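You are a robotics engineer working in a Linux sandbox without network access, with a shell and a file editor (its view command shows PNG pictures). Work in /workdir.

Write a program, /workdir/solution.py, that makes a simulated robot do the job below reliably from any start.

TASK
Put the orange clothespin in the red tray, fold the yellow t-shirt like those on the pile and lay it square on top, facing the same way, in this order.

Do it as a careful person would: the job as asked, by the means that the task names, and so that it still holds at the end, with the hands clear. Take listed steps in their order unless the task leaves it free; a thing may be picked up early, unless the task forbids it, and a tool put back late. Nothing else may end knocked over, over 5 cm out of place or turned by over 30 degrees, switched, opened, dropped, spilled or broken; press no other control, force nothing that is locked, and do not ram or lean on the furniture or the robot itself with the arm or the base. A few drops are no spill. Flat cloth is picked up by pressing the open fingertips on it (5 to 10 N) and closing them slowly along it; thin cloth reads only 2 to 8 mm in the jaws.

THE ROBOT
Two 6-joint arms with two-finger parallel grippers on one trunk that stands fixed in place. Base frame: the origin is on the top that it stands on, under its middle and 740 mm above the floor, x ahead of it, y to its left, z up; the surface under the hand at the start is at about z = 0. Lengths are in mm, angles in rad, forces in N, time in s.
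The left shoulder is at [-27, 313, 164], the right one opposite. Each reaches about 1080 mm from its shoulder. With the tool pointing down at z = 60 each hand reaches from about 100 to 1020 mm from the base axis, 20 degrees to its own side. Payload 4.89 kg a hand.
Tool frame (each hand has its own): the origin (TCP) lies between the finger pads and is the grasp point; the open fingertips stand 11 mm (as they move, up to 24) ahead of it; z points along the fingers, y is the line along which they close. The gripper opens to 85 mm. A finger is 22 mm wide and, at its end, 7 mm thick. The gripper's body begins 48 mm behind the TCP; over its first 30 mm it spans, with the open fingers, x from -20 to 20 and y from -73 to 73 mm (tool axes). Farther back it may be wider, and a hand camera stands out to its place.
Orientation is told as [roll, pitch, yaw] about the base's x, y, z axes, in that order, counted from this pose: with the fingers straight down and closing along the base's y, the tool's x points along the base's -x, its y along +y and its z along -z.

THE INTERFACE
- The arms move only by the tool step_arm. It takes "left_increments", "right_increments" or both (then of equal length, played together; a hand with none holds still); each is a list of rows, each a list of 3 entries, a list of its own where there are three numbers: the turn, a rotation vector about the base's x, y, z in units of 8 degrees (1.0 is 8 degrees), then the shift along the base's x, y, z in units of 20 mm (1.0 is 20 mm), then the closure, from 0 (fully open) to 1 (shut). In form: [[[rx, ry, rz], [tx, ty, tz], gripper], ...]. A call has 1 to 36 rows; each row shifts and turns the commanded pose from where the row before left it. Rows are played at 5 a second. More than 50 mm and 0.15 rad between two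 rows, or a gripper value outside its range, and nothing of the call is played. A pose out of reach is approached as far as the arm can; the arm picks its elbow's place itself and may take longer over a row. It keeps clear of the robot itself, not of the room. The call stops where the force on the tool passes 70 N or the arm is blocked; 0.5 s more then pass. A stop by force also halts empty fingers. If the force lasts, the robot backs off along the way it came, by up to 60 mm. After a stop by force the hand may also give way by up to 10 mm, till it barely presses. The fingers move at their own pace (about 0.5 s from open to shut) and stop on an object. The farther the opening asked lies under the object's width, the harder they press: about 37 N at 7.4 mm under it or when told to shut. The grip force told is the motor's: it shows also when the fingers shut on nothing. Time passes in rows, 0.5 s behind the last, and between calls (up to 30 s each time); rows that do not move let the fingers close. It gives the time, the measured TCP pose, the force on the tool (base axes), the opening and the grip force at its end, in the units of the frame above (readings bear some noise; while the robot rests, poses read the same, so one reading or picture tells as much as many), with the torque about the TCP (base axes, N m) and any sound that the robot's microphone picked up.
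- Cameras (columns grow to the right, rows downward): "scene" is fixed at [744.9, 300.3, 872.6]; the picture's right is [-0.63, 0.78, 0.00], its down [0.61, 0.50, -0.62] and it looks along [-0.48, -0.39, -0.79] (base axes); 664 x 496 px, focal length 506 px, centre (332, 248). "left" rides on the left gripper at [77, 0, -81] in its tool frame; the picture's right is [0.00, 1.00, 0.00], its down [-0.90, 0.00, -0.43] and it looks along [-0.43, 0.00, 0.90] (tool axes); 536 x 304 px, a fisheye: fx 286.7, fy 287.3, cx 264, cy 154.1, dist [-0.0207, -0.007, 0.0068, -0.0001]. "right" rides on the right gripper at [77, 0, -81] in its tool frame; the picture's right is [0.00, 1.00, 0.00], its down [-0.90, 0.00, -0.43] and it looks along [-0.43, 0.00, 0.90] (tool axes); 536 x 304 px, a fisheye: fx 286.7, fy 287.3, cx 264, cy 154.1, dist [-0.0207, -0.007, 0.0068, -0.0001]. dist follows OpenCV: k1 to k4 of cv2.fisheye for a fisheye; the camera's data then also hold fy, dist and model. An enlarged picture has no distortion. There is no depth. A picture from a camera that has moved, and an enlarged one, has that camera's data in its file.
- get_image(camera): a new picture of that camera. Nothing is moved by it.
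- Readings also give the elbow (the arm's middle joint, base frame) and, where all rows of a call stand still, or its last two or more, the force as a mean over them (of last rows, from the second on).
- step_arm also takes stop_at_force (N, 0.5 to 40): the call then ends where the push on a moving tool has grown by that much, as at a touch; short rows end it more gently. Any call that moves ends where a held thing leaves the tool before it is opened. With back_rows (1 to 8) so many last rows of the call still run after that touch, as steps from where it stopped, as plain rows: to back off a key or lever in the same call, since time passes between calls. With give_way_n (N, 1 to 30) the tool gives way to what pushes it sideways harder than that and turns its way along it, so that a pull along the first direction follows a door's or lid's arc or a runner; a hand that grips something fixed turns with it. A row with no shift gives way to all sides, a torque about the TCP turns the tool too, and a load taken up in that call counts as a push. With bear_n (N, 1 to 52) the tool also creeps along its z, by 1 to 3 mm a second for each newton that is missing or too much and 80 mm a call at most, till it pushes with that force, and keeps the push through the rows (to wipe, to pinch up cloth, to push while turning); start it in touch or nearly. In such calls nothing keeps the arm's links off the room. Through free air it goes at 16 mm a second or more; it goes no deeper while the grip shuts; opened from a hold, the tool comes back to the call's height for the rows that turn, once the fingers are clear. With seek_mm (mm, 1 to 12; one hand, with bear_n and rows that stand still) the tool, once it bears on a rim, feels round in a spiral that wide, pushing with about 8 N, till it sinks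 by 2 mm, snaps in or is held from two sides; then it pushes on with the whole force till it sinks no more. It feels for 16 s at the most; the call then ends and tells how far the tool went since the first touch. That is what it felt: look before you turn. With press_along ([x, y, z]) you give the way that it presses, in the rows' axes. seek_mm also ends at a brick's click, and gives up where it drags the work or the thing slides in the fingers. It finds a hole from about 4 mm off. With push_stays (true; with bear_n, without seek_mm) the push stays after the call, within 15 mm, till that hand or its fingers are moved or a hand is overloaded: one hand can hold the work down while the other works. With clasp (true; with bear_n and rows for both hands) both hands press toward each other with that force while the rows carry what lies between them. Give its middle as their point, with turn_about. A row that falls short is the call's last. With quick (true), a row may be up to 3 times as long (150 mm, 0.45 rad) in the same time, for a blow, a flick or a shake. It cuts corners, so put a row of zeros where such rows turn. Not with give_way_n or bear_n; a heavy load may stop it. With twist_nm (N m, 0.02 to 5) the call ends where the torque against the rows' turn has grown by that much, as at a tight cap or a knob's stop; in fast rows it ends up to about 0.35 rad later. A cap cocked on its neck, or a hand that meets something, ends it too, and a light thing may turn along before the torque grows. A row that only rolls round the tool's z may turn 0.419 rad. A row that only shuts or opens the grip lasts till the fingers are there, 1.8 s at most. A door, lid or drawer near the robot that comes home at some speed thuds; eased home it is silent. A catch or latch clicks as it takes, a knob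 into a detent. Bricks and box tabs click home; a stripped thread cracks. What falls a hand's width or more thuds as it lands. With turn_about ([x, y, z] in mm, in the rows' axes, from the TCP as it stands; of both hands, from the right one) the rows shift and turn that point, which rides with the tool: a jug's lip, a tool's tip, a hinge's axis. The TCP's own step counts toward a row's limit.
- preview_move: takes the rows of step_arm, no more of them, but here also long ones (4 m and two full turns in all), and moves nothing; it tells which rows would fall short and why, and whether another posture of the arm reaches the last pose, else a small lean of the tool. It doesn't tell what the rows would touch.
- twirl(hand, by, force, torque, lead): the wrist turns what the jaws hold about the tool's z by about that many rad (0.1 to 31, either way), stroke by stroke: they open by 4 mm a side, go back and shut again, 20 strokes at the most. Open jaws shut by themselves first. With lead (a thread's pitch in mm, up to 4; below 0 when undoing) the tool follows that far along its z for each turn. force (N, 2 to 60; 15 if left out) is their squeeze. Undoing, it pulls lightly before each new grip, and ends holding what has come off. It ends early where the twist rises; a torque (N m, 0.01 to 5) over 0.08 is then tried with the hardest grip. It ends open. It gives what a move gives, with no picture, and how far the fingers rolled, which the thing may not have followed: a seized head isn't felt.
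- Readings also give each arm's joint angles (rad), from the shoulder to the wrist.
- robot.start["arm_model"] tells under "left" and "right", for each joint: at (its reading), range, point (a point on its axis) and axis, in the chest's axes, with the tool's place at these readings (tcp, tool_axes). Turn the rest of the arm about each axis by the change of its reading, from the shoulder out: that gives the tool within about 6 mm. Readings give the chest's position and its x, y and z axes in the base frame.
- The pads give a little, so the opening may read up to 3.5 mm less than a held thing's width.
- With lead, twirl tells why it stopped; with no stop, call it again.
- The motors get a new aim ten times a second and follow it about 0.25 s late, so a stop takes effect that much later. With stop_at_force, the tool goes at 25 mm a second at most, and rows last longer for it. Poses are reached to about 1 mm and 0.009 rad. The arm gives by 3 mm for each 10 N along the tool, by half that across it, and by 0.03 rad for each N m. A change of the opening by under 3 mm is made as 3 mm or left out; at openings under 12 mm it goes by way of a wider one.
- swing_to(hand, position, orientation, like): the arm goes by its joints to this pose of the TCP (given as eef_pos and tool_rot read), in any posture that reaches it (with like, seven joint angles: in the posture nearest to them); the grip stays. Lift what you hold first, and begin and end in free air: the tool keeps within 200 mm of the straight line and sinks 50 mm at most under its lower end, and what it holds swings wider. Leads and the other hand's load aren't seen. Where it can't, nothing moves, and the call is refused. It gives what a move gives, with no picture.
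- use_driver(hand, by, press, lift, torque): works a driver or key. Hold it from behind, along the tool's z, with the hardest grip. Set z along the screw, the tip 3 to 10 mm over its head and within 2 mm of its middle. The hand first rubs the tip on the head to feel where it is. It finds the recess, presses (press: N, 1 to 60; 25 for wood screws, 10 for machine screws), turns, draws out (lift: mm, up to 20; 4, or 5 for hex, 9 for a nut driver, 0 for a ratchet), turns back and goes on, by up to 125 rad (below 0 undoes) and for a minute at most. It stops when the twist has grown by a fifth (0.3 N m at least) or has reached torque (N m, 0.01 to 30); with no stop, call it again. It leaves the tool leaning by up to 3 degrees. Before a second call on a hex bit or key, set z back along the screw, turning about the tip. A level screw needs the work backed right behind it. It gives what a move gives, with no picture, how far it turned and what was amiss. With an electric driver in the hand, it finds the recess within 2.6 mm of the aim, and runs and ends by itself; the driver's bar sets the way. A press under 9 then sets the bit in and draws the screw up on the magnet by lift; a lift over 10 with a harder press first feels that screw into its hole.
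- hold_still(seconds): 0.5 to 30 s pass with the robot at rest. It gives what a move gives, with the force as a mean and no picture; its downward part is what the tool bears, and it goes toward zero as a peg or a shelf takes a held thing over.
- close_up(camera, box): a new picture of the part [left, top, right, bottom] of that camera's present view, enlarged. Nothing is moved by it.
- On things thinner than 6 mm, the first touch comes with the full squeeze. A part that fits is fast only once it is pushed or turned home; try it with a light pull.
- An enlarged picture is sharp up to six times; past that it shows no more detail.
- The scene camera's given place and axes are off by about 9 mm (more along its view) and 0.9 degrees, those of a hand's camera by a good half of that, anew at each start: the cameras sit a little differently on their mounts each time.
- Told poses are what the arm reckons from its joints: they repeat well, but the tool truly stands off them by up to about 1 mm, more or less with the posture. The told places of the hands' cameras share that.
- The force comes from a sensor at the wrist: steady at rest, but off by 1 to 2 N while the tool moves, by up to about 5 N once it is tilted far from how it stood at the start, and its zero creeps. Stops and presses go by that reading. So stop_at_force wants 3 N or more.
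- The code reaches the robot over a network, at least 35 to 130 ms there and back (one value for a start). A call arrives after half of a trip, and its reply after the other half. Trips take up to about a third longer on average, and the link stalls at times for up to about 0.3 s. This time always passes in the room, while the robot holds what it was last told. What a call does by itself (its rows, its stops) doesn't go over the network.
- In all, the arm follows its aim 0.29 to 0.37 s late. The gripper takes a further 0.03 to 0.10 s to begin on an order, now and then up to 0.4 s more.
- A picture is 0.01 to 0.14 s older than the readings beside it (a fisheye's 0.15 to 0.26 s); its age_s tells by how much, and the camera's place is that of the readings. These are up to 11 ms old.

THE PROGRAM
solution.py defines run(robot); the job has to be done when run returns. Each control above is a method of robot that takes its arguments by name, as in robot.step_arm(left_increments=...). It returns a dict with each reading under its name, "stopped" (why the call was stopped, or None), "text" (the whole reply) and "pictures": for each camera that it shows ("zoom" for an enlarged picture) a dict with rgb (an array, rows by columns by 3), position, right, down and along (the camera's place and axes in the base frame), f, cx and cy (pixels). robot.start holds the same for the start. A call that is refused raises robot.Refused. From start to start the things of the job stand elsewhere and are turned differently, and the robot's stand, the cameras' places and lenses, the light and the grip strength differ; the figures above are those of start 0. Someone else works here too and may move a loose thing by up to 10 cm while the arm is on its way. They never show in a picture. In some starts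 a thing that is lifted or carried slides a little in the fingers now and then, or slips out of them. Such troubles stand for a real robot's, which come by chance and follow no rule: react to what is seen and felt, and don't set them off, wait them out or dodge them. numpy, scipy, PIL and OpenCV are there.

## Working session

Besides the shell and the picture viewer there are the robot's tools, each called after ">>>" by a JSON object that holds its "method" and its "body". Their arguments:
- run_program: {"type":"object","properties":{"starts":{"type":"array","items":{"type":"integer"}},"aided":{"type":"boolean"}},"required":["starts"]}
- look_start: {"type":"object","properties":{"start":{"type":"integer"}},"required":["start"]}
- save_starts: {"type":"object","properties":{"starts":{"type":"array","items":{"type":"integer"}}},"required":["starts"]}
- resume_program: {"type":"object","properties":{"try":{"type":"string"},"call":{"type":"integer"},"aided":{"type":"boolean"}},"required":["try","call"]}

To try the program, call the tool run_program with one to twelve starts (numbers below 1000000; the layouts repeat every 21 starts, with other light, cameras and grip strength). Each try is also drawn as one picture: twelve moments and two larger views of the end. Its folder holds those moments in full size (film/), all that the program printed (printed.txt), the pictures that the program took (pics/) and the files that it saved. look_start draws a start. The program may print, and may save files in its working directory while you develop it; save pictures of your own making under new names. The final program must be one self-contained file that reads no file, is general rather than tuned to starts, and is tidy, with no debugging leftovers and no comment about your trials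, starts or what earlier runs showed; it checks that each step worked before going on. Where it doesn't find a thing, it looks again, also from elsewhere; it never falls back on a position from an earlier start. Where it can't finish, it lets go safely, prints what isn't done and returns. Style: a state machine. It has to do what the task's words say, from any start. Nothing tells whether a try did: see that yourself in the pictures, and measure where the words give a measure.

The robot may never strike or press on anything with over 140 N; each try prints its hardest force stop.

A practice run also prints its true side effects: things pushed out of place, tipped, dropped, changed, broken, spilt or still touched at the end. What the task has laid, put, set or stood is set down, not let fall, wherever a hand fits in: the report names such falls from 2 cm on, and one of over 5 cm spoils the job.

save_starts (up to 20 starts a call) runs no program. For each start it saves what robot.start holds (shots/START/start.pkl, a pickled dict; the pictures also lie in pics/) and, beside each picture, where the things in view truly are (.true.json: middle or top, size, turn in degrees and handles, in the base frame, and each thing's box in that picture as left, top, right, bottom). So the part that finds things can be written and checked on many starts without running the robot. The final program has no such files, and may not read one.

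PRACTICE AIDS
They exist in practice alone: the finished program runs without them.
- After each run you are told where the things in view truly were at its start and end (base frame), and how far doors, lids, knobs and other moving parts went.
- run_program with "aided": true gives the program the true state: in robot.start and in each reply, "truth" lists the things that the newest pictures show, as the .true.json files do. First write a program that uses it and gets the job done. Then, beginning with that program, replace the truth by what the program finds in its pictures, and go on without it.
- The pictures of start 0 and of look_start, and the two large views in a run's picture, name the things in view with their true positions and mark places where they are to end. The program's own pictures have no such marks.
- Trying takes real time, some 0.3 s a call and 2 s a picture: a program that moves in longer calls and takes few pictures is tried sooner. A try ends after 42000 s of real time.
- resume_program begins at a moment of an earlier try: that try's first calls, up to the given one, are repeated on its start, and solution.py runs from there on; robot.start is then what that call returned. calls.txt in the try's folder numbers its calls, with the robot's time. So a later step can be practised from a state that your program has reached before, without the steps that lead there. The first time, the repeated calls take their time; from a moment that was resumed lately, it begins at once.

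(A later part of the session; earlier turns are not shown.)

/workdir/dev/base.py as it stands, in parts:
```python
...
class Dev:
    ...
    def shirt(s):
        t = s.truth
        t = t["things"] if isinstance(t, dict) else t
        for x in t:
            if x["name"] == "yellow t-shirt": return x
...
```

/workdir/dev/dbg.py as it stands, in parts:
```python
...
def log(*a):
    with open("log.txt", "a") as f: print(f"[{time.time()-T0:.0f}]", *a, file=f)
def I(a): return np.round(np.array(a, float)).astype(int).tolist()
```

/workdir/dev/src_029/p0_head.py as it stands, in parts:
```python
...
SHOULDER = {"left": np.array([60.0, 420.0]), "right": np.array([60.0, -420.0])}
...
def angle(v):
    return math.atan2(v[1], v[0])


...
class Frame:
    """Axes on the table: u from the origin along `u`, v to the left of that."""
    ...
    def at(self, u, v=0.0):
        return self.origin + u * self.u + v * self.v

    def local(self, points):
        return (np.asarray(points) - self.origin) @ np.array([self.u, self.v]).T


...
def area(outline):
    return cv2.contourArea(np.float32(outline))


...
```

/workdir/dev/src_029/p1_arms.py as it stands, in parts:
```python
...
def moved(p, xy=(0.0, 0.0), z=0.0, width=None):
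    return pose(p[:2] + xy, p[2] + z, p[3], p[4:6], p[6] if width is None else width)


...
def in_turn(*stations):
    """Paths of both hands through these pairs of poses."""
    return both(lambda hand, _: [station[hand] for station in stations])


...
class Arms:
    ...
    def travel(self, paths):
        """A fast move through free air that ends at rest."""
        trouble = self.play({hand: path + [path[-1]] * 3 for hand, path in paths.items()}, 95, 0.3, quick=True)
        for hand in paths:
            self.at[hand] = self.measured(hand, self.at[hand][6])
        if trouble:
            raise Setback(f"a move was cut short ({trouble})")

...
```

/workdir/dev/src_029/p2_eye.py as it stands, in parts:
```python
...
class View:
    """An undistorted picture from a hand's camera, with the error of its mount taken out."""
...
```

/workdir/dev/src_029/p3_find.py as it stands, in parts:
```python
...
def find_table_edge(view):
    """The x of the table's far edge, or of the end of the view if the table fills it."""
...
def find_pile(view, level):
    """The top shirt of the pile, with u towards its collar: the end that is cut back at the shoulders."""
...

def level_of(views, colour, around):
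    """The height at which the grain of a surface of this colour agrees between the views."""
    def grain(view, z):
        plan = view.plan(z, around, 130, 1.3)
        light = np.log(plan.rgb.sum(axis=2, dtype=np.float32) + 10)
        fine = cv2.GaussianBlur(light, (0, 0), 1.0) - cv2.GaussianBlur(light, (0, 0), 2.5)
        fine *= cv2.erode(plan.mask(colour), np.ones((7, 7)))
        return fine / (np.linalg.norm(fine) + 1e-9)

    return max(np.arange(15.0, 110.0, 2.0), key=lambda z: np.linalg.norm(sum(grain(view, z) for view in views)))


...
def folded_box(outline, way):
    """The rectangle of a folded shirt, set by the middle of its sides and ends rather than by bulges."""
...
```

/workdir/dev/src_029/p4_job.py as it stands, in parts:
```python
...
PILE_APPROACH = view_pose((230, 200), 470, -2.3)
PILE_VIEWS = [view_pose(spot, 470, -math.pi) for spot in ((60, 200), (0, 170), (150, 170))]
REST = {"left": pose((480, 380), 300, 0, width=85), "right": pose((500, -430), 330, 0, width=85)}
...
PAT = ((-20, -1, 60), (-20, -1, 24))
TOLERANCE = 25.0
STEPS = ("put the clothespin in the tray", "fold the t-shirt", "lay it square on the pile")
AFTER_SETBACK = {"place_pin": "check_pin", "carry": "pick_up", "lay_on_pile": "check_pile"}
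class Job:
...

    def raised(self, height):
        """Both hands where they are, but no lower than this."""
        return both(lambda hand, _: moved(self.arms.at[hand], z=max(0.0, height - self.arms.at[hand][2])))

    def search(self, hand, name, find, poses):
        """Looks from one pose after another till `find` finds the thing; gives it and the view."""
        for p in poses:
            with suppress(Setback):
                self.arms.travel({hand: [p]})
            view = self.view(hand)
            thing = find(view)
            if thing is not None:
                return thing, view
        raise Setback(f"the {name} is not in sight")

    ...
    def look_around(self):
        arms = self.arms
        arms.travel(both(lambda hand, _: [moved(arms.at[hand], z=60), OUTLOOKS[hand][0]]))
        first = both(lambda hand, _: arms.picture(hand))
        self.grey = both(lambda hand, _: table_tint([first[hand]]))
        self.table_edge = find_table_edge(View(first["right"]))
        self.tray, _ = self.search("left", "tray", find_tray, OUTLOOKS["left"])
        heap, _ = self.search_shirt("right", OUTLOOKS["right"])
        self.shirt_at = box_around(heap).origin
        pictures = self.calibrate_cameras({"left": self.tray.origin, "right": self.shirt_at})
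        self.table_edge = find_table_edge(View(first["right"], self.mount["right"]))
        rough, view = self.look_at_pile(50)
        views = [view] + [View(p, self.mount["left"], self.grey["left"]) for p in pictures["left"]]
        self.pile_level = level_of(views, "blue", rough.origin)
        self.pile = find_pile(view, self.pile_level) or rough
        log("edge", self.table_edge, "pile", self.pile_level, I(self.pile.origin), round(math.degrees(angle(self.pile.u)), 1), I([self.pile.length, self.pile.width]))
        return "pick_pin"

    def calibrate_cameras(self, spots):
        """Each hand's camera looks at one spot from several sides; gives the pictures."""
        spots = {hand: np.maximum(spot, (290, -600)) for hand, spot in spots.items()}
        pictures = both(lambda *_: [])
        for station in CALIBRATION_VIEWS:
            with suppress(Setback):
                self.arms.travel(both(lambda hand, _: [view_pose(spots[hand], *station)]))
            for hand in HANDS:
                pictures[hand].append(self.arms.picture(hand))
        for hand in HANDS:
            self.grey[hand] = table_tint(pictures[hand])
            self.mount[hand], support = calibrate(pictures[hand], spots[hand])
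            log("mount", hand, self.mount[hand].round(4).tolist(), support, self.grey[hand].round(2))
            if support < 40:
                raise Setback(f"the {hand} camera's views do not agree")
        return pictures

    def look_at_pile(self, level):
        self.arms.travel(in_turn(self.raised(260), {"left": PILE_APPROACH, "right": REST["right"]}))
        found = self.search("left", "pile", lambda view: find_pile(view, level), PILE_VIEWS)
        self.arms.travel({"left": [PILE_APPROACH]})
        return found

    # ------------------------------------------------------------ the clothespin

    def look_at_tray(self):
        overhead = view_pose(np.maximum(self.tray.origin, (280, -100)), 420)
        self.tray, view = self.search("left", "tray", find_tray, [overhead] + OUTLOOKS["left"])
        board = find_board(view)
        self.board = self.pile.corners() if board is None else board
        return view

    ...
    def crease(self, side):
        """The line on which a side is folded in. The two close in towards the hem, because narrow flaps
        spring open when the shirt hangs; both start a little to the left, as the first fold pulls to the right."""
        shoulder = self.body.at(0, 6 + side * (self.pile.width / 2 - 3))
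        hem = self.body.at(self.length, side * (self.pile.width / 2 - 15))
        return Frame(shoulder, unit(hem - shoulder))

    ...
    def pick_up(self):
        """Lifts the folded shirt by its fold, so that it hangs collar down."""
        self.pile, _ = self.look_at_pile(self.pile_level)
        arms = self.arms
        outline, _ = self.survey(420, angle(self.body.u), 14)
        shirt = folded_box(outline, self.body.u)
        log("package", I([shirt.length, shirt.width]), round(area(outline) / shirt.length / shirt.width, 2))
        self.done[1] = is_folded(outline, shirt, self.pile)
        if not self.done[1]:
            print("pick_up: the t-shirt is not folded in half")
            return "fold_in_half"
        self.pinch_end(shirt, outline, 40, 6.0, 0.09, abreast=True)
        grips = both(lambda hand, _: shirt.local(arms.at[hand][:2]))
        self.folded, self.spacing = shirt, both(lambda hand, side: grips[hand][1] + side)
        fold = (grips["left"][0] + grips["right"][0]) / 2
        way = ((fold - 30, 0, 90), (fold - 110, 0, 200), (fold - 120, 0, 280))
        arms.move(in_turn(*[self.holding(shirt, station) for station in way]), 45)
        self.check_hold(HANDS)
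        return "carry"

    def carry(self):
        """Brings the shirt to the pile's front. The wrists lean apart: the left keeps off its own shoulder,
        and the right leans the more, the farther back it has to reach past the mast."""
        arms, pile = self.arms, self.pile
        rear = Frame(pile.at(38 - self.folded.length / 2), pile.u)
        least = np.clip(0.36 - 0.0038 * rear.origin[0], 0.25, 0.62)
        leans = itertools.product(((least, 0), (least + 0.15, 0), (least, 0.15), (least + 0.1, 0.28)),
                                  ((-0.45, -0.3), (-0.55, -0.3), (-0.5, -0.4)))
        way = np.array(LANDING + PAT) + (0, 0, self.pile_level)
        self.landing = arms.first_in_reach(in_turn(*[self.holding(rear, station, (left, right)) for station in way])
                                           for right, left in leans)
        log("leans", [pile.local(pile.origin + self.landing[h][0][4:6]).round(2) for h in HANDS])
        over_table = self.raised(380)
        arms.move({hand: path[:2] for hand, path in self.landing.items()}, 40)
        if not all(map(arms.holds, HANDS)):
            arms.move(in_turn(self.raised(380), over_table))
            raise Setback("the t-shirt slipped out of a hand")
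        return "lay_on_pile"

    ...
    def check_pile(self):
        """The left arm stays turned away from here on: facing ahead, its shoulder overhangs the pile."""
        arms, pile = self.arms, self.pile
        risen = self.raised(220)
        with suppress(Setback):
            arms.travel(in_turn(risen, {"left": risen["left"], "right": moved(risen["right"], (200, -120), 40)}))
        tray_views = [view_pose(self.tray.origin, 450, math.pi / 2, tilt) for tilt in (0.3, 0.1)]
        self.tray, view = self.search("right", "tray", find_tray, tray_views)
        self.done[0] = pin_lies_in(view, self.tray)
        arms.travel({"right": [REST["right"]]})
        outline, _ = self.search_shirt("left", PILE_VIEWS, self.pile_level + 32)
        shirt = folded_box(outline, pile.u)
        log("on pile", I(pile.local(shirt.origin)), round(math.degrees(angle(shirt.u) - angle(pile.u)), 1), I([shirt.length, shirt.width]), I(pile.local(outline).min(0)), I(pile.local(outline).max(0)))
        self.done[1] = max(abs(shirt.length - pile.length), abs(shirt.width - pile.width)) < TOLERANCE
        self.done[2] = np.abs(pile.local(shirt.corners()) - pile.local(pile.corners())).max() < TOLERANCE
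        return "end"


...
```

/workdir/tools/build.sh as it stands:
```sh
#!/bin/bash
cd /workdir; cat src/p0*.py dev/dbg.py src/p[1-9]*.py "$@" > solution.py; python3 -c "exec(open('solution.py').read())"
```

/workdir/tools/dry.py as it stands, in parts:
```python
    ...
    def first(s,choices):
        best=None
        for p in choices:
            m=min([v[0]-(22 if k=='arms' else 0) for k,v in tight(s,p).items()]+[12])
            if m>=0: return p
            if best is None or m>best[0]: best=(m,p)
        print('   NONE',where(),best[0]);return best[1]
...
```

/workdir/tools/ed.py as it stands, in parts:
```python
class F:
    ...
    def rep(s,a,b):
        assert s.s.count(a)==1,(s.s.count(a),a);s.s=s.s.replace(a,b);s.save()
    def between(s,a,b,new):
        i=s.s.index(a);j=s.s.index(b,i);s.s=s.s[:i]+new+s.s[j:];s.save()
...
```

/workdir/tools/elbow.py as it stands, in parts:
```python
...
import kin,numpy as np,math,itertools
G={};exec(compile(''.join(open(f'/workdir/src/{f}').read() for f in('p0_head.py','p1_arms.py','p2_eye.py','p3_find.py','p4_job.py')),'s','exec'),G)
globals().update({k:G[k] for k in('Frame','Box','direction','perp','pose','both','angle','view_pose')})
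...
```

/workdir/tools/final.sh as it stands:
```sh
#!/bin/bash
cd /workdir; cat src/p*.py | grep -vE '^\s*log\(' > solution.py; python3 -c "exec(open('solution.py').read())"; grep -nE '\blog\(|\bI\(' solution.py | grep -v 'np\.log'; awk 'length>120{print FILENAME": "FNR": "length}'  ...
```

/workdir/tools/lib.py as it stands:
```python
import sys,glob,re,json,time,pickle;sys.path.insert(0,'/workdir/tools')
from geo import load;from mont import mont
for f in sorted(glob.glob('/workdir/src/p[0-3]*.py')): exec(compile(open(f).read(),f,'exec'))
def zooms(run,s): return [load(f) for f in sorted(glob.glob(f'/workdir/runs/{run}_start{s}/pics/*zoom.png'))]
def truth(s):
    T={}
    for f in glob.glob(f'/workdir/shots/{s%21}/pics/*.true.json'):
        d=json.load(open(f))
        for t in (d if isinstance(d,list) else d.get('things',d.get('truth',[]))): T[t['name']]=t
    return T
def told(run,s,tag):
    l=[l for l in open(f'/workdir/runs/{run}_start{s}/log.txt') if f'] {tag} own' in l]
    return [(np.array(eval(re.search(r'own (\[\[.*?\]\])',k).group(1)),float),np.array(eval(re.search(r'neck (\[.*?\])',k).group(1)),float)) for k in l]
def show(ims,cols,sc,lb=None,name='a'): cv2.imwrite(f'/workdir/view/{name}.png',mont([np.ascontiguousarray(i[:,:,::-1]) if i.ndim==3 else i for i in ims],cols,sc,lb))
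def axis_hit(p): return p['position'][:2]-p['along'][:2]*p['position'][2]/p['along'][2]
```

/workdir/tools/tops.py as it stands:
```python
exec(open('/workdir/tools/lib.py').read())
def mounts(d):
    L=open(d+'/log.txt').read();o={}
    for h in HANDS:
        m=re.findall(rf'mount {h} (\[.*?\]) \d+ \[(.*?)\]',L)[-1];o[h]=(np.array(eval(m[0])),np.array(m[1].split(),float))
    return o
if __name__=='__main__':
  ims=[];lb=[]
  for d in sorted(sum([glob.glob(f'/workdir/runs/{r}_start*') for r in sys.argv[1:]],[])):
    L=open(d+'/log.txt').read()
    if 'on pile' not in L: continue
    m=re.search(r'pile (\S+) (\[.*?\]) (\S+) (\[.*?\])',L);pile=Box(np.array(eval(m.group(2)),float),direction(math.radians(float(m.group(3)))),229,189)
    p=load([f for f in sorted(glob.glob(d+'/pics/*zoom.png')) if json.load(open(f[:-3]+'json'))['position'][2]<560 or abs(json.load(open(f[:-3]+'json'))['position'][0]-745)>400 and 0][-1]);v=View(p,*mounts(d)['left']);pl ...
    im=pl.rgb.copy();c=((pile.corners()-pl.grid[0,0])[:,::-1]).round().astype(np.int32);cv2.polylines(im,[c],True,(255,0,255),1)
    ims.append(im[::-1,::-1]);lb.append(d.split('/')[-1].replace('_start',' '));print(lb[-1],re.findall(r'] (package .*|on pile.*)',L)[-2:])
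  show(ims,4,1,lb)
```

```bash
cd /workdir && python3 - <<'E'
exec(open('/workdir/tools/ed.py').read())
f=F('p3_find.py')
f.rep('''def level_of(views, colour, around):
    """The height at which the grain of a surface of this colour agrees between the views."""''','''def level_of(first, second, colour, around):
    """The height at which the grain of a surface of this colour agrees between two views."""''')
f.rep('''key=lambda z: np.linalg.norm(sum(grain(view, z) for view in views)))''','''key=lambda z: (grain(first, z) * grain(second, z)).sum())''')
f=F('p4_job.py')
f.rep('''    def raised(self, height):''','''    def view_from(self, hand, p):
        """The view from this pose, or from as near to it as the hand gets."""
        with suppress(Setback):
            self.arms.travel({hand: [p]})
        return self.view(hand)

    def raised(self, height):''')
f.rep('''            with suppress(Setback):
                self.arms.travel({hand: [p]})
            view = self.view(hand)
            thing''','''            view = self.view_from(hand, p)
            thing''')
f.between('''        pictures = self.calibrate_cameras(''','''        return "pick_pin"''','''        self.calibrate_cameras({"left": self.tray.origin, "right": self.shirt_at})
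        self.table_edge = find_table_edge(View(first["right"], self.mount["right"]))
        self.look_at_pile()
''')
f.rep('''looks at one spot from several sides; gives the pictures."""''','''looks at one spot from several sides."""''')
f.between('''        return pictures

    def look_at_pile''','''    # ------------------------------------------------------------ the clothespin''','''
    def look_at_pile(self):
        """Finds the pile, and from a second view its height."""
        arms = self.arms
        arms.travel(in_turn(self.raised(260), {"left": PILE_APPROACH, "right": REST["right"]}))
        rough, view = self.search("left", "pile", lambda view: find_pile(view, 50), PILE_VIEWS)
        self.pile_level = level_of(view, self.view_from("left", moved(arms.at["left"], (110, 0))), "blue", rough.origin)
        self.pile = find_pile(view, self.pile_level) or rough
        log("edge", self.table_edge, "pile", self.pile_level, I(self.pile.origin), round(math.degrees(angle(self.pile.u)), 1), I([self.pile.length, self.pile.width]))
        arms.travel({"left": [PILE_APPROACH]})

''')
f.rep('''        self.pile, _ = self.look_at_pile(self.pile_level)
''','''        self.look_at_pile()
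''')
f.rep('6 + side * (self.pile.width / 2 - 3))','6 + side * (self.pile.width / 2 - 5))')
f.rep('side * (self.pile.width / 2 - 15))','side * (self.pile.width / 2 - 12))')
f.rep('''        rear = Frame(pile.at(38 - self.folded.length / 2), pile.u)
''','''        off_base = min(0.0, pile.local(SHOULDER["left"])[1] - pile.width / 2 - BASE_CLEARANCE)
        rear = Frame(pile.at(38 - self.folded.length / 2, off_base), pile.u)
''')
f.rep('''TOLERANCE = 25.0
''','''BASE_CLEARANCE = 108.0  # from an arm's first axis to the edge of the laid shirt
TOLERANCE = 25.0
''')
f.rep('''        shirt = folded_box(outline, pile.u)
''','''        shirt = folded_box(outline, pile.u)
        shirt.length = area(outline) / shirt.width  # without the collar's points
''')
E
cat tools/ed.py; tools/build.sh && sed -n '/def look_around/,/the clothespin/p' src/p4_job.py; cat tools/dry.py
```

```text
class F:
    def __init__(s,p): s.p='/workdir/src/'+p;s.s=open(s.p).read()
    def rep(s,a,b):
        assert s.s.count(a)==1,(s.s.count(a),a);s.s=s.s.replace(a,b);s.save()
    def between(s,a,b,new):
        i=s.s.index(a);j=s.s.index(b,i);s.s=s.s[:i]+new+s.s[j:];s.save()
    def save(s): open(s.p,'w').write(s.s)
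    def look_around(self):
        arms = self.arms
        arms.travel(both(lambda hand, _: [moved(arms.at[hand], z=60), OUTLOOKS[hand][0]]))
        first = both(lambda hand, _: arms.picture(hand))
        self.grey = both(lambda hand, _: table_tint([first[hand]]))
        self.table_edge = find_table_edge(View(first["right"]))
        self.tray, _ = self.search("left", "tray", find_tray, OUTLOOKS["left"])
        heap, _ = self.search_shirt("right", OUTLOOKS["right"])
        self.shirt_at = box_around(heap).origin
        self.calibrate_cameras({"left": self.tray.origin, "right": self.shirt_at})
        self.table_edge = find_table_edge(View(first["right"], self.mount["right"]))
        self.look_at_pile()
        return "pick_pin"

    def calibrate_cameras(self, spots):
        """Each hand's camera looks at one spot from several sides."""
        spots = {hand: np.maximum(spot, (290, -600)) for hand, spot in spots.items()}
        pictures = both(lambda *_: [])
        for station in CALIBRATION_VIEWS:
            with suppress(Setback):
                self.arms.travel(both(lambda hand, _: [view_pose(spots[hand], *station)]))
            for hand in HANDS:
                pictures[hand].append(self.arms.picture(hand))
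        for hand in HANDS:
            self.grey[hand] = table_tint(pictures[hand])
            self.mount[hand], support = calibrate(pictures[hand], spots[hand])
            log("mount", hand, self.mount[hand].round(4).tolist(), support, self.grey[hand].round(2))
            if support < 40:
                raise Setback(f"the {hand} camera's views do not agree")

    def look_at_pile(self):
        """Finds the pile, and from a second view its height."""
        arms = self.arms
        arms.travel(in_turn(self.raised(260), {"left": PILE_APPROACH, "right": REST["right"]}))
        rough, view = self.search("left", "pile", lambda view: find_pile(view, 50), PILE_VIEWS)
        self.pile_level = level_of(view, self.view_from("left", moved(arms.at["left"], (110, 0))), "blue", rough.origin)
        self.pile = find_pile(view, self.pile_level) or rough
        log("edge", self.table_edge, "pile", self.pile_level, I(self.pile.origin), round(math.degrees(angle(self.pile.u)), 1), I([self.pile.length, self.pile.width]))
        arms.travel({"left": [PILE_APPROACH]})

    # ------------------------------------------------------------ the clothespin
"""dry run of the cloth part with ideal outlines: prints the tightest clearances per move"""
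import sys,os;sys.path.insert(0,'/workdir/tools')
import kin,numpy as np,math,pickle
src=open('/workdir/solution.py').read();G={};exec(compile(src,'sol','exec'),G);os.chdir('/tmp')
globals().update({k:G[k] for k in('Frame','Box','direction','perp','AHEAD','pose','Job','Arms','Setback')})
TH=int(os.environ.get('TH',12))
def dense(P):
    P=np.array(P,float);return np.vstack([np.linspace(a,b,int(np.linalg.norm(b-a))+2) for a,b in zip(P,np.roll(P,-1,0))])
def tight(s,paths):
    worst={};a=dict(s.at)
    for k in range(len(next(iter(paths.values())))):
        b={**a,**{h:v[k] for h,v in paths.items()}}
        for t in (.25,.5,.75,1):
            ps={h:a[h]+(b[h]-a[h])*t for h in a};o,K=kin.clear(ps)
            if 'IK' in o: worst['IK']=(-99,o['IK'],[kin.I(ps[h][:3]) for h in o['IK']]);continue
            for h in ps: o[h[0]+'j6']=(round(175-abs(math.degrees(ps[h][3]-K[h]['hd']))),);o[h[0]+'D']=(816-o[h[0]+'D'],)
            for kk,vv in o.items():
                if 'hd' not in kk and vv[0]<TH and (kk not in worst or vv[0]<worst[kk][0]): worst[kk]=vv+(k,)
        a=b
    return worst
def dry(c,dl,T,pc,pf,tray):
    class R: start=pickle.load(open('/workdir/shots/0/start.pkl','rb')); Refused=KeyError
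    j=Job(R);a=j.arms;a.at={'left':G['view_pose']((300,180),420),'right':G['REST']['right']}
    j.table_edge=T;j.pile=Box(np.array(pc,float),direction(pf),217,179);j.pile_level=42;j.tray=Box(np.array(tray,float),AHEAD,100,90)
    j.board=np.array([j.pile.at(u,v) for u,v in((-130,110),(243,110),(243,-110),(-130,-110))]);j.shirt_at=np.array(c,float)
    def where():
        fr=sys._getframe(2);o=[]
        while fr.f_code.co_name!='dry':
            if fr.f_code.co_name not in('move','travel','<genexpr>'): o.append(f'{fr.f_code.co_name}:{fr.f_lineno}')
            fr=fr.f_back
        return o
    def play(s,paths,step,turn=0.145,**kw):
        if kw.get('stop_at_force') and len(paths)==2 and step==5: paths={h:[v[0]+np.array([0,-50 if h=='left' else 50,0,0,0,0,0])] for h,v in paths.items()};s.readings['stopped']=None
        s.rows(paths,step,turn);w=tight(s,paths)
        if w: print('  ',where(),w)
        s.at={**s.at,**{h:v[-1] for h,v in paths.items()}}
    def first(s,choices):
        best=None
        for p in choices:
            m=min([v[0]-(22 if k=='arms' else 0) for k,v in tight(s,p).items()]+[12])
            if m>=0: return p
            if best is None or m>best[0]: best=(m,p)
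        print('   NONE',where(),best[0]);return best[1]
    Arms.play=play;Arms.first_in_reach=first;Arms.measured0=getattr(Arms,'measured0',Arms.measured);Arms.measured=lambda s,h,w:s.at[h] if hasattr(s,'at') else Arms.measured0(s,h,w)
    Arms.opening=lambda s,h:4;Arms.squeeze=lambda s,h:25;Job.view=lambda s,h:None;G['drift']=lambda *a:(np.zeros(2),1);G['lies_face_up']=lambda *a:False
    G['log']=lambda *x: print('    ',*x) if x[0] in('place','leans','cuffs') else None
    H=Frame(np.array(c,float),direction(math.radians(dl)));G['find_cuffs']=lambda o:[(H.at(-42,97),38),(H.at(-33,-98),62)]
    half=[(0,50),(12,56),(55,200),(95,235),(165,195),(168,160),(437,160)];fold=[(0,50),(20,89),(437,76)]
    def shape(l,r,f): return dense([f.at(u,v) for u,v in l]+[f.at(u,-v) for u,v in r[::-1]])
    out={};G["find_pile"]=lambda *a:j.pile;G["find_tray"]=lambda *a:j.tray;G["pin_lies_in"]=lambda *a:True
    G['find_shirt']=lambda *a:out['o']
    def step(name,o): out['o']=o;return getattr(j,name)()
    step('spread',dense([H.at(u,v) for u,v in((100,100),(100,-100),(-100,-100),(-100,100))]))
    f=Frame(j.shirt_at+(140,0),-AHEAD);step('lay_flat',shape([(0,230),(60,160),(275,160)],[(0,230),(60,160),(275,160)],f))
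    f=Frame(j.shirt_at-215*j.hem_way,j.hem_way)
    assert step('check_flat',shape(half,half,f))=='fold_side'
    step('fold_side',shape(half,half,f));step('fold_side',shape(fold,half,f));assert step('fold_side',shape(fold,fold,f))=='fold_in_half'
    step('fold_in_half',shape(fold,fold,f));pk=[(0,50),(20,90),(225,80)];assert step('pick_up',shape(pk,pk,f))=='carry';j.carry();j.lay_on_pile();step('check_pile',shape(pk,pk,Frame(j.pile.at(112),-j.pile.u)))
if __name__=='__main__':
    C={0:((425,-478),0,787,(103,203),.02,(288,155)),20:((448,-484),44,787,(100,224),-.02,(328,223)),19:((458,-550),12,787,(84,217),-.07,(263,141)),4:((334,-436),14,688,(3,205),.03,(218,191)),6:((284,-415),24,638,(-5,191),.175,(198,221)),15:((437,-390),14,738,(54,226),.02,(238,181)),7:((398,-485),5,738,(54,199),.1,(241,166))}
    for s in map(int,sys.argv[1:]): print(s);dry(*C[s])
```

```bash
cd /workdir && sed -i 's/G\["find_pile"\]=lambda \*a:j.pile;/G["find_pile"]=lambda *a:j.pile;G["level_of"]=lambda *a:42;/' tools/dry.py && TH=20 python3 tools/dry.py 15 6 20 && tools/final.sh && tools/build.sh && cp -r src dev/src_030
```

```text
15
     cuffs [[373, -306], [429, -493]] choice 0
     place [310, -250] 52 hem [[395, -10], [395, -330]]
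     leans [array([-0.45, -0.3 ]), array([ 0.44, -0.  ])]
6
     cuffs [[206, -343], [294, -518]] choice 3
     place [250, -240] 56 hem [[325, -20], [325, -340]]
   ['release:773', 'fold_in_half:1152', 'step:52'] {'rj6': (16, 3), 'arms': (18, 'w3', 'upper', 2)}
   ['look_at_pile:826', 'pick_up:1166', 'step:52'] {'rj6': (16, 0)}
     leans [array([-0.45, -0.3 ]), array([0.62, 0.  ])]
   ['release:773', 'lay_on_pile:1209'] {'rpole': (6, 'cam', 3)}
   ['lay_on_pile:1211'] {'rpole': (7, 'cam', 0)}
   ['lay_on_pile:1212'] {'rpole': (8, 'cam', 0)}
   ['lay_on_pile:1214'] {'rpole': (8, 'cam', 0)}
   ['check_pile:1222', 'step:52'] {'rpole': (11, 'cam', 0)}
20
     cuffs [[350, -443], [492, -577]] choice 1
     place [330, -270] 52 hem [[395, -10], [395, -330]]
   ['release:773', 'fold_in_half:1152', 'step:52'] {'rj6': (17, 3)}
   ['look_at_pile:826', 'pick_up:1166', 'step:52'] {'rj6': (17, 0)}
     leans [array([-0.45, -0.3 ]), array([0.26, 0.  ])]
   ['lay_on_pile:1207'] {'lself': (17, 'cam', 'link', 1)}
   ['release:773', 'lay_on_pile:1209'] {'lself': (19, 'cam', 'link', 0)}
1208 solution.py
```

>>> {"method": "run_program", "body": {"starts": [237,258,246,267,245,266,235,233,244,249,238,243]}}

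```text
start 237: the program ran to its end; ended at 228 s after 151 calls; force stops 0; side effects: none; picture: runs/030_start237/film.png
truly, at the start (base frame, mm): orange clothespin middle [181.0, 339.0, 17.0], turned -129.0 degrees; red tray inside top [198.0, 221.0, 15.0], turned 27.0 degrees; yellow t-shirt middle [284.0, -415.0, 28.0], its own corners (two of the hem, then the upper outer ends) [[221.0, -398.0, 2.0], [251.0, -485.0, 2.0], [281.0, -512.0, 1.0], [239.0, -333.0, 1.0]], the middle of its top edge [384.0, -434.0, 2.0], 20% lying open; red tray middle [198.0, 221.0, 26.0], turned 27.0 degrees
truly, at the end (base frame, mm): orange clothespin middle [198.0, 221.0, 23.0], turned -102.0 degrees; red tray inside top [198.0, 221.0, 15.0], turned 27.0 degrees; yellow t-shirt middle [-17.0, 188.0, 66.0], its own corners (two of the hem, then the upper outer ends) [[48.0, 259.0, 65.0], [55.0, 157.0, 57.0], [10.0, 239.0, 72.0], [60.0, 161.0, 65.0]], the middle of its top edge [102.0, 206.0, 55.0], 28% lying open; folded blue t-shirt middle [-4.0, 189.0, 42.0], turned -80.0 degrees; folded green t-shirt middle [-4.0, 199.0, 21.0], turned -83.0 degrees; laundry board middle [50.0, 201.0, 6.0], turned -81.0 degrees; red tray middle [198.0, 221.0, 26.0], turned 27.0 degrees
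truly, parts that move: fabric dyes drawer slides from 0 (shut) to 241 (open) mm: 0 at the start, 0 to 0 on the way, 0 at the end; cedar blocks drawer slides from 0 (shut) to 241 (open) mm: 0 at the start, 0 to 0 on the way, 0 at the end
Done.

start 258: the program ran to its end; ended at 232 s after 148 calls; force stops 0; side effects: none; picture: runs/030_start258/film.png
truly, at the start (base frame, mm): orange clothespin middle [181.0, 339.0, 17.0], turned -129.0 degrees; red tray inside top [198.0, 221.0, 15.0], turned 27.0 degrees; yellow t-shirt middle [284.0, -415.0, 28.0], its own corners (two of the hem, then the upper outer ends) [[221.0, -398.0, 2.0], [251.0, -485.0, 2.0], [281.0, -512.0, 1.0], [239.0, -333.0, 1.0]], the middle of its top edge [384.0, -434.0, 2.0], 20% lying open; red tray middle [198.0, 221.0, 26.0], turned 27.0 degrees
truly, at the end (base frame, mm): orange clothespin middle [200.0, 221.0, 23.0], turned -103.0 degrees; red tray inside top [198.0, 221.0, 15.0], turned 27.0 degrees; yellow t-shirt middle [-14.0, 185.0, 66.0], its own corners (two of the hem, then the upper outer ends) [[67.0, 259.0, 54.0], [67.0, 148.0, 56.0], [13.0, 234.0, 70.0], [64.0, 158.0, 65.0]], the middle of its top edge [107.0, 193.0, 54.0], 29% lying open; folded blue t-shirt middle [-4.0, 189.0, 42.0], turned -80.0 degrees; folded green t-shirt middle [-4.0, 199.0, 21.0], turned -83.0 degrees; laundry board middle [50.0, 201.0, 6.0], turned -81.0 degrees; red tray middle [198.0, 221.0, 26.0], turned 27.0 degrees
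truly, parts that move: fabric dyes drawer slides from 0 (shut) to 241 (open) mm: 0 at the start, 0 to 0 on the way, 0 at the end; cedar blocks drawer slides from 0 (shut) to 241 (open) mm: 0 at the start, 0 to 0 on the way, 0 at the end
Done.

start 246: the program ran to its end; ended at 238 s after 140 calls; force stops 0; side effects: none; picture: runs/030_start246/film.png
truly, at the start (base frame, mm): orange clothespin middle [273.0, 387.0, 8.0], turned -73.0 degrees; red tray inside top [238.0, 181.0, 15.0], turned -90.0 degrees; yellow t-shirt middle [437.0, -390.0, 28.0], its own corners (two of the hem, then the upper outer ends) [[379.0, -360.0, 2.0], [390.0, -451.0, 2.0], [414.0, -484.0, 1.0], [410.0, -301.0, 1.0]], the middle of its top edge [531.0, -429.0, 2.0], 21% lying open; canning lid middle [430.0, 730.0, 211.0], turned -10.0 degrees; canning lid middle [330.0, 730.0, 211.0], turned -10.0 degrees; new apple sauce jar middle [430.0, 730.0, 157.0], turned -10.0 degrees; empty can middle [515.0, 720.0, 161.0], turned 10.0 degrees; new plum jam jar middle [330.0, 730.0, 157.0], turned -10.0 degrees; empty can middle [590.0, 720.0, 161.0], turned -30.0 degrees; empty can middle [590.0, 805.0, 161.0], turned 50.0 degrees; jar sealer pump middle [185.0, 850.0, 256.0], slid to -0.0 (shut 0.0, open 40.0); jar sealer middle [115.0, 830.0, 230.0], turned 0.0 degrees; jar sealer head middle [70.0, 821.0, 287.0], slid to 0.2 (shut 0.0, open 36.0)
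truly, at the end (base frame, mm): orange clothespin middle [239.0, 183.0, 23.0], turned -40.0 degrees; red tray inside top [238.0, 181.0, 15.0], turned -90.0 degrees; yellow t-shirt middle [44.0, 218.0, 66.0], its own corners (two of the hem, then the upper outer ends) [[134.0, 278.0, 54.0], [91.0, 178.0, 59.0], [94.0, 263.0, 72.0], [96.0, 163.0, 64.0]], the middle of its top edge [171.0, 208.0, 50.0], 29% lying open; folded blue t-shirt middle [55.0, 227.0, 42.0], turned -89.0 degrees; folded green t-shirt middle [53.0, 231.0, 21.0], turned -91.0 degrees; laundry board middle [110.0, 231.0, 6.0], turned -90.0 degrees; red tray middle [238.0, 181.0, 26.0], turned -90.0 degrees
truly, parts that move: jar sealer pump slides from 0 (shut) to 40 (open) mm: -0 at the start, -0 to -0 on the way, -0 at the end; jar sealer head slides from 0 (shut) to 36 (open) mm: 0.2 at the start, 0.2 to 0.2 on the way, 0.2 at the end; fabric dyes drawer slides from 0 (shut) to 241 (open) mm: 0 at the start, 0 to 0 on the way, 0 at the end
Done.

start 267: the program ran to its end; ended at 224 s after 136 calls; force stops 0; side effects: none; picture: runs/030_start267/film.png
truly, at the start (base frame, mm): orange clothespin middle [273.0, 387.0, 8.0], turned -73.0 degrees; red tray inside top [238.0, 181.0, 15.0], turned -90.0 degrees; yellow t-shirt middle [437.0, -390.0, 28.0], its own corners (two of the hem, then the upper outer ends) [[379.0, -360.0, 2.0], [390.0, -451.0, 2.0], [414.0, -484.0, 1.0], [410.0, -301.0, 1.0]], the middle of its top edge [531.0, -429.0, 2.0], 21% lying open; red tray middle [238.0, 181.0, 26.0], turned -90.0 degrees
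truly, at the end (base frame, mm): orange clothespin middle [237.0, 181.0, 23.0], turned -40.0 degrees; red tray inside top [238.0, 181.0, 15.0], turned -90.0 degrees; yellow t-shirt middle [43.0, 220.0, 66.0], its own corners (two of the hem, then the upper outer ends) [[132.0, 254.0, 55.0], [120.0, 167.0, 59.0], [88.0, 261.0, 64.0], [104.0, 183.0, 66.0]], the middle of its top edge [168.0, 222.0, 54.0], 28% lying open; folded blue t-shirt middle [55.0, 227.0, 42.0], turned -89.0 degrees; folded green t-shirt middle [53.0, 231.0, 21.0], turned -91.0 degrees; laundry board middle [110.0, 231.0, 6.0], turned -90.0 degrees; red tray middle [238.0, 181.0, 26.0], turned -90.0 degrees
truly, parts that move: fabric dyes drawer slides from 0 (shut) to 241 (open) mm: 0 at the start, 0 to 0 on the way, 0 at the end
Done.

start 245: the program ran to its end; ended at 235 s after 143 calls; force stops 0; side effects: none; picture: runs/030_start245/film.png
truly, at the start (base frame, mm): orange clothespin middle [317.0, 343.0, 7.0], turned -173.0 degrees; red tray inside top [315.0, 192.0, 15.0], turned 2.0 degrees; yellow t-shirt middle [438.0, -468.0, 28.0], its own corners (two of the hem, then the upper outer ends) [[374.0, -454.0, 2.0], [408.0, -540.0, 2.0], [440.0, -565.0, 1.0], [389.0, -389.0, 1.0]], the middle of its top edge [539.0, -483.0, 2.0], 20% lying open; red tray middle [315.0, 192.0, 26.0], turned 2.0 degrees
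truly, at the end (base frame, mm): orange clothespin middle [316.0, 191.0, 22.0], turned -135.0 degrees; red tray inside top [315.0, 192.0, 15.0], turned 2.0 degrees; yellow t-shirt middle [87.0, 222.0, 66.0], its own corners (two of the hem, then the upper outer ends) [[166.0, 262.0, 64.0], [151.0, 184.0, 61.0], [145.0, 265.0, 61.0], [151.0, 191.0, 68.0]], the middle of its top edge [208.0, 222.0, 54.0], 28% lying open; folded blue t-shirt middle [103.0, 224.0, 42.0], turned -93.0 degrees; folded green t-shirt middle [101.0, 224.0, 21.0], turned -95.0 degrees; laundry board middle [158.0, 223.0, 6.0], turned -94.0 degrees
Done.

start 266: the program ran to its end; ended at 245 s after 145 calls; force stops 0; side effects: none; picture: runs/030_start266/film.png
truly, at the start (base frame, mm): orange clothespin middle [317.0, 343.0, 7.0], turned -173.0 degrees; red tray inside top [315.0, 192.0, 15.0], turned 2.0 degrees; yellow t-shirt middle [438.0, -468.0, 28.0], its own corners (two of the hem, then the upper outer ends) [[374.0, -454.0, 2.0], [408.0, -540.0, 2.0], [440.0, -565.0, 1.0], [389.0, -389.0, 1.0]], the middle of its top edge [539.0, -483.0, 2.0], 20% lying open; empty can middle [565.0, 670.0, 161.0], turned 10.0 degrees; canning lid middle [480.0, 680.0, 211.0], turned -10.0 degrees; empty can middle [640.0, 670.0, 161.0], turned -30.0 degrees; new apple sauce jar middle [480.0, 680.0, 157.0], turned -10.0 degrees; canning lid middle [380.0, 680.0, 211.0], turned -10.0 degrees; empty can middle [640.0, 755.0, 161.0], turned 50.0 degrees; new plum jam jar middle [380.0, 680.0, 157.0], turned -10.0 degrees
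truly, at the end (base frame, mm): orange clothespin middle [315.0, 193.0, 22.0], turned -135.0 degrees; red tray inside top [315.0, 192.0, 15.0], turned 2.0 degrees; yellow t-shirt middle [84.0, 220.0, 66.0], its own corners (two of the hem, then the upper outer ends) [[159.0, 251.0, 63.0], [151.0, 176.0, 58.0], [128.0, 259.0, 67.0], [132.0, 172.0, 69.0]], the middle of its top edge [210.0, 210.0, 54.0], 28% lying open; folded blue t-shirt middle [103.0, 224.0, 42.0], turned -93.0 degrees; folded green t-shirt middle [101.0, 224.0, 21.0], turned -95.0 degrees; laundry board middle [158.0, 223.0, 6.0], turned -94.0 degrees
Done.

start 235: the program ran to its end; ended at 230 s after 142 calls; force stops 0; side effects: none; picture: runs/030_start235/film.png
truly, at the start (base frame, mm): orange clothespin middle [188.0, 341.0, 8.0], turned 80.0 degrees; red tray inside top [218.0, 191.0, 15.0], turned 100.0 degrees; yellow t-shirt middle [334.0, -437.0, 28.0], its own corners (two of the hem, then the upper outer ends) [[274.0, -409.0, 2.0], [289.0, -500.0, 2.0], [315.0, -531.0, 1.0], [303.0, -349.0, 1.0]], the middle of its top edge [429.0, -472.0, 2.0], 21% lying open
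truly, at the end (base frame, mm): orange clothespin middle [217.0, 193.0, 23.0], turned 49.0 degrees; red tray inside top [218.0, 191.0, 15.0], turned 100.0 degrees; yellow t-shirt middle [-9.0, 201.0, 66.0], its own corners (two of the hem, then the upper outer ends) [[85.0, 266.0, 60.0], [48.0, 131.0, 65.0], [40.0, 222.0, 67.0], [63.0, 169.0, 72.0]], the middle of its top edge [108.0, 209.0, 54.0], 28% lying open; folded blue t-shirt middle [5.0, 202.0, 42.0], turned -89.0 degrees; folded green t-shirt middle [3.0, 205.0, 21.0], turned -91.0 degrees; laundry board middle [60.0, 205.0, 6.0], turned -90.0 degrees; red tray middle [218.0, 191.0, 26.0], turned 100.0 degrees
truly, parts that move: fabric dyes drawer slides from 0 (shut) to 241 (open) mm: 0 at the start, 0 to 0 on the way, 0 at the end
Done.

start 233: the program ran to its end; ended at 211 s after 133 calls; force stops 0; side effects: none; picture: runs/030_start233/film.png
truly, at the start (base frame, mm): orange clothespin middle [293.0, 303.0, 19.0], turned -105.0 degrees; red tray inside top [263.0, 149.0, 15.0], turned -96.0 degrees; yellow t-shirt middle [445.0, -511.0, 28.0], its own corners (two of the hem, then the upper outer ends) [[392.0, -473.0, 2.0], [390.0, -565.0, 2.0], [409.0, -601.0, 1.0], [431.0, -419.0, 1.0]], the middle of its top edge [532.0, -563.0, 2.0], 21% lying open; red tray middle [263.0, 149.0, 26.0], turned -96.0 degrees
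truly, at the end (base frame, mm): orange clothespin middle [263.0, 147.0, 23.0], turned -147.0 degrees; red tray inside top [263.0, 149.0, 15.0], turned -96.0 degrees; yellow t-shirt middle [69.0, 215.0, 67.0], its own corners (two of the hem, then the upper outer ends) [[170.0, 224.0, 61.0], [146.0, 175.0, 59.0], [125.0, 260.0, 66.0], [98.0, 159.0, 75.0]], the middle of its top edge [182.0, 208.0, 56.0], 26% lying open; folded blue t-shirt middle [86.0, 216.0, 42.0], turned -95.0 degrees; folded green t-shirt middle [84.0, 215.0, 21.0], turned -98.0 degrees; laundry board middle [141.0, 213.0, 6.0], turned -96.0 degrees; red tray middle [263.0, 149.0, 26.0], turned -96.0 degrees
Done.

start 244: the program ran to its end; ended at 230 s after 135 calls; force stops 0; side effects: none; picture: runs/030_start244/film.png
truly, at the start (base frame, mm): orange clothespin middle [257.0, 260.0, 19.0], turned 172.0 degrees; red tray inside top [368.0, 240.0, 11.0], turned 62.0 degrees; yellow t-shirt middle [474.0, -429.0, 28.0], its own corners (two of the hem, then the upper outer ends) [[413.0, -406.0, 2.0], [434.0, -495.0, 2.0], [462.0, -525.0, 1.0], [438.0, -343.0, 1.0]], the middle of its top edge [572.0, -458.0, 2.0], 20% lying open; red tray middle [369.0, 240.0, 22.0], turned 62.0 degrees
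truly, at the end (base frame, mm): orange clothespin middle [382.0, 263.0, 17.0], turned -145.0 degrees; red tray inside top [374.0, 253.0, 10.0], turned 81.0 degrees; yellow t-shirt middle [87.0, 203.0, 66.0], its own corners (two of the hem, then the upper outer ends) [[163.0, 235.0, 68.0], [132.0, 149.0, 72.0], [125.0, 253.0, 63.0], [146.0, 162.0, 69.0]], the middle of its top edge [214.0, 202.0, 53.0], 29% lying open; folded blue t-shirt middle [98.0, 199.0, 42.0], turned -88.0 degrees; folded green t-shirt middle [97.0, 203.0, 21.0], turned -90.0 degrees; laundry board middle [153.0, 203.0, 6.0], turned -89.0 degrees
Done.

start 249: the program ran to its end; ended at 234 s after 133 calls; force stops 0; side effects: none; picture: runs/030_start249/film.png
truly, at the start (base frame, mm): orange clothespin middle [326.0, 321.0, 15.0], turned -46.0 degrees; red tray inside top [357.0, 192.0, 13.0], turned 62.0 degrees; yellow t-shirt middle [432.0, -464.0, 28.0], its own corners (two of the hem, then the upper outer ends) [[381.0, -423.0, 2.0], [372.0, -514.0, 2.0], [389.0, -551.0, 1.0], [424.0, -371.0, 1.0]], the middle of its top edge [515.0, -523.0, 2.0], 20% lying open; red tray middle [358.0, 192.0, 24.0], turned 62.0 degrees
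truly, at the end (base frame, mm): orange clothespin middle [390.0, 222.0, 17.0], turned -54.0 degrees; red tray inside top [383.0, 213.0, 10.0], turned 81.0 degrees; yellow t-shirt middle [87.0, 206.0, 69.0], its own corners (two of the hem, then the upper outer ends) [[171.0, 244.0, 62.0], [139.0, 165.0, 58.0], [141.0, 246.0, 66.0], [159.0, 200.0, 81.0]], the middle of its top edge [214.0, 188.0, 54.0], 27% lying open; folded blue t-shirt middle [105.0, 204.0, 42.0], turned -92.0 degrees; folded green t-shirt middle [103.0, 205.0, 21.0], turned -95.0 degrees; laundry board middle [160.0, 204.0, 6.0], turned -93.0 degrees
Done.

start 238: the program ran to its end; ended at 209 s after 133 calls; force stops 0; side effects: none; picture: runs/030_start238/film.png
truly, at the start (base frame, mm): orange clothespin middle [239.0, 264.0, 19.0], turned 37.0 degrees; red tray inside top [241.0, 166.0, 15.0], turned -86.0 degrees; yellow t-shirt middle [398.0, -485.0, 28.0], its own corners (two of the hem, then the upper outer ends) [[342.0, -450.0, 2.0], [345.0, -542.0, 2.0], [367.0, -577.0, 1.0], [379.0, -394.0, 1.0]], the middle of its top edge [488.0, -533.0, 2.0], 21% lying open; red tray middle [241.0, 166.0, 26.0], turned -86.0 degrees
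truly, at the end (base frame, mm): orange clothespin middle [240.0, 167.0, 23.0], turned 44.0 degrees; red tray inside top [241.0, 166.0, 15.0], turned -86.0 degrees; yellow t-shirt middle [39.0, 195.0, 66.0], its own corners (two of the hem, then the upper outer ends) [[98.0, 266.0, 68.0], [97.0, 158.0, 66.0], [79.0, 228.0, 68.0], [103.0, 162.0, 68.0]], the middle of its top edge [163.0, 202.0, 54.0], 29% lying open; folded blue t-shirt middle [55.0, 198.0, 42.0], turned -84.0 degrees; folded green t-shirt middle [55.0, 205.0, 21.0], turned -87.0 degrees; laundry board middle [109.0, 205.0, 6.0], turned -86.0 degrees; red tray middle [241.0, 166.0, 26.0], turned -86.0 degrees
Done.

start 243: the program ran to its end; ended at 246 s after 136 calls; force stops 0; side effects: none; picture: runs/030_start243/film.png
truly, at the start (base frame, mm): orange clothespin middle [344.0, 267.0, 17.0], turned 110.0 degrees; red tray inside top [280.0, 145.0, 15.0], turned -90.0 degrees; yellow t-shirt middle [413.0, -455.0, 28.0], its own corners (two of the hem, then the upper outer ends) [[362.0, -414.0, 2.0], [355.0, -506.0, 2.0], [373.0, -542.0, 1.0], [404.0, -362.0, 1.0]], the middle of its top edge [497.0, -512.0, 2.0], 21% lying open; red tray middle [280.0, 145.0, 26.0], turned -90.0 degrees
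truly, at the end (base frame, mm): orange clothespin middle [276.0, 145.0, 23.0], turned 137.0 degrees; red tray inside top [280.0, 145.0, 15.0], turned -90.0 degrees; yellow t-shirt middle [87.0, 187.0, 66.0], its own corners (two of the hem, then the upper outer ends) [[182.0, 237.0, 58.0], [166.0, 140.0, 58.0], [137.0, 234.0, 65.0], [137.0, 144.0, 74.0]], the middle of its top edge [203.0, 184.0, 54.0], 27% lying open; folded blue t-shirt middle [96.0, 192.0, 42.0], turned -89.0 degrees; folded green t-shirt middle [95.0, 195.0, 21.0], turned -91.0 degrees; laundry board middle [152.0, 195.0, 6.0], turned -90.0 degrees; red tray middle [280.0, 145.0, 26.0], turned -90.0 degrees
Done.
```

```bash
cd /workdir; rm -f view/a.png && python3 tools/tops.py 030 >/dev/null; python3 tools/skew.py 030; python3 tools/gap.py 030 | head -5; grep -h -E "SETBACK|edge" runs/030_start*/log.txt | cut -d' ' -f4- ; grep -h "on pile" runs/030_start*/log.txt
```

```text
030 233 [3.0, -2.7, 0.8, 0.3, -1.6, -4.1, 0.6, 186.8, 163.4, -118.2, 111.5]
030 235 [-2.4, -4.2, -4.5, 0.6, 2.9, 3.2, -3.6, 212.5, 174.0, -122.3, 119.0]
030 237 [0.8, 0.6, -1.3, 0.6, -7.4, 0.6, 1.1, 193.8, 165.7, -123.7, 121.0]
030 238 [0.7, 0.4, -6.7, 0.4, -10.1, 1.9, -1.3, 201.2, 172.9, -118.4, 120.4]
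030 243 [-1.9, 4.2, -0.9, 0.3, -12.7, -6.0, -2.1, 190.4, 169.0, -113.5, 118.6]
030 244 [-6.7, 1.3, 4.1, 0.3, -3.5, 5.0, 5.5, 194.7, 175.2, -118.9, 127.1]
030 245 [1.3, 0.6, -2.6, 0.3, 0.4, -1.2, -6.1, 191.7, 160.2, -122.4, 119.7]
030 246 [-1.8, 2.6, -1.9, 0.4, -24.3, -8.6, -10.1, 199.8, 162.1, -119.5, 128.3]
030 249 [-5.1, 0.5, -0.4, 0.3, -16.1, -0.6, 3.4, 189.0, 166.0, -125.6, 122.4]
030 258 [-4.8, 0.3, -2.4, 0.6, -20.6, -3.4, -0.5, 200.6, 171.0, -122.6, 124.9]
030 266 [-4.4, -1.5, -0.9, 0.3, -11.0, -5.9, -4.0, 186.1, 170.2, -122.6, 118.5]
030 267 [-4.2, -2.8, -0.8, 0.4, -11.5, -5.7, -1.9, 197.7, 174.5, -117.3, 124.3]
collar_v du hands_v rlean | end: collar shoulder_mid fold_mid wmax wfold umin umax
[-2.100e+00 -1.000e-01 -1.400e+00  4.000e-01 -9.600e+00 -2.100e+00
 -1.600e+00  1.954e+02  1.687e+02 -1.204e+02  1.213e+02] [2.9 2.3 2.5 0.1 7.9 4.  4.  7.2 4.9 3.2 4.3]
4 [  0.94  -1.93 -15.27  -1.52] 6.0
5 [-0.12 -0.28  4.05 -3.98] 3.9
99 030_start267 15 [68, 321] [53, 229] 71 patted
101 030_start246 15 [74, 320] [54, 229] 56 patted
110 030_start266 14 [52, 310] [100, 226] 59 patted
112 030_start233 2 [52, 308] [82, 217] 70 patted
112 030_start235 4 [60, 308] [3, 204] 90 patted
pile 43.0 [82, 217] -4.1 [217, 178]
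pile 41.0 [82, 217] -4.1 [218, 179]
pile 43.0 [3, 204] 1.2 [217, 180]
pile 45.0 [3, 205] 1.2 [216, 179]
pile 41.0 [-6, 190] 10.3 [218, 180]
pile 41.0 [-6, 190] 10.0 [217, 180]
pile 43.0 [54, 198] 7.1 [218, 179]
pile 41.0 [54, 198] 7.1 [219, 180]
pile 43.0 [93, 193] 0.6 [217, 179]
pile 41.0 [94, 193] 0.6 [218, 180]
pile 43.0 [95, 200] 2.3 [217, 179]
pile 43.0 [95, 201] 2.3 [217, 179]
pile 47.0 [101, 226] -1.0 [214, 177]
pile 47.0 [101, 225] -0.0 [215, 176]
pile 41.0 [54, 229] 1.8 [217, 180]
pile 41.0 [54, 229] 1.8 [217, 180]
pile 49.0 [104, 205] -0.0 [217, 177]
pile 51.0 [104, 206] -0.9 [215, 176]
pile 43.0 [-4, 189] 11.3 [216, 178]
pile 41.0 [-4, 189] 11.3 [218, 179]
pile 43.0 [100, 226] -2.4 [216, 179]
pile 43.0 [100, 226] -1.8 [216, 178]
pile 43.0 [53, 229] 1.8 [216, 178]
pile 43.0 [53, 229] 1.8 [215, 178]
[3624] on pile [-3, -2] -2.8 [201, 176] [-116, -95] [107, 87]
[4128] on pile [-2, -3] 2.9 [205, 188] [-116, -106] [117, 98]
[3889] on pile [2, 1] -0.6 [214, 180] [-118, -94] [121, 95]
[3376] on pile [2, 2] -1.0 [209, 187] [-115, -95] [118, 100]
[4370] on pile [3, -4] -1.9 [207, 179] [-112, -98] [114, 87]
[4137] on pile [3, 2] -0.2 [216, 182] [-116, -93] [121, 95]
[3694] on pile [-3, -3] 0.8 [210, 172] [-118, -94] [111, 90]
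[4056] on pile [5, -9] -2.7 [212, 182] [-115, -106] [124, 87]
[4240] on pile [-3, 0] -1.1 [213, 171] [-120, -90] [114, 89]
[3919] on pile [4, -2] -2.4 [212, 185] [-117, -101] [124, 94]
[4109] on pile [-3, -6] -1.2 [216, 173] [-120, -96] [113, 84]
[4033] on pile [6, -6] -2.4 [214, 183] [-113, -104] [121, 87]
```

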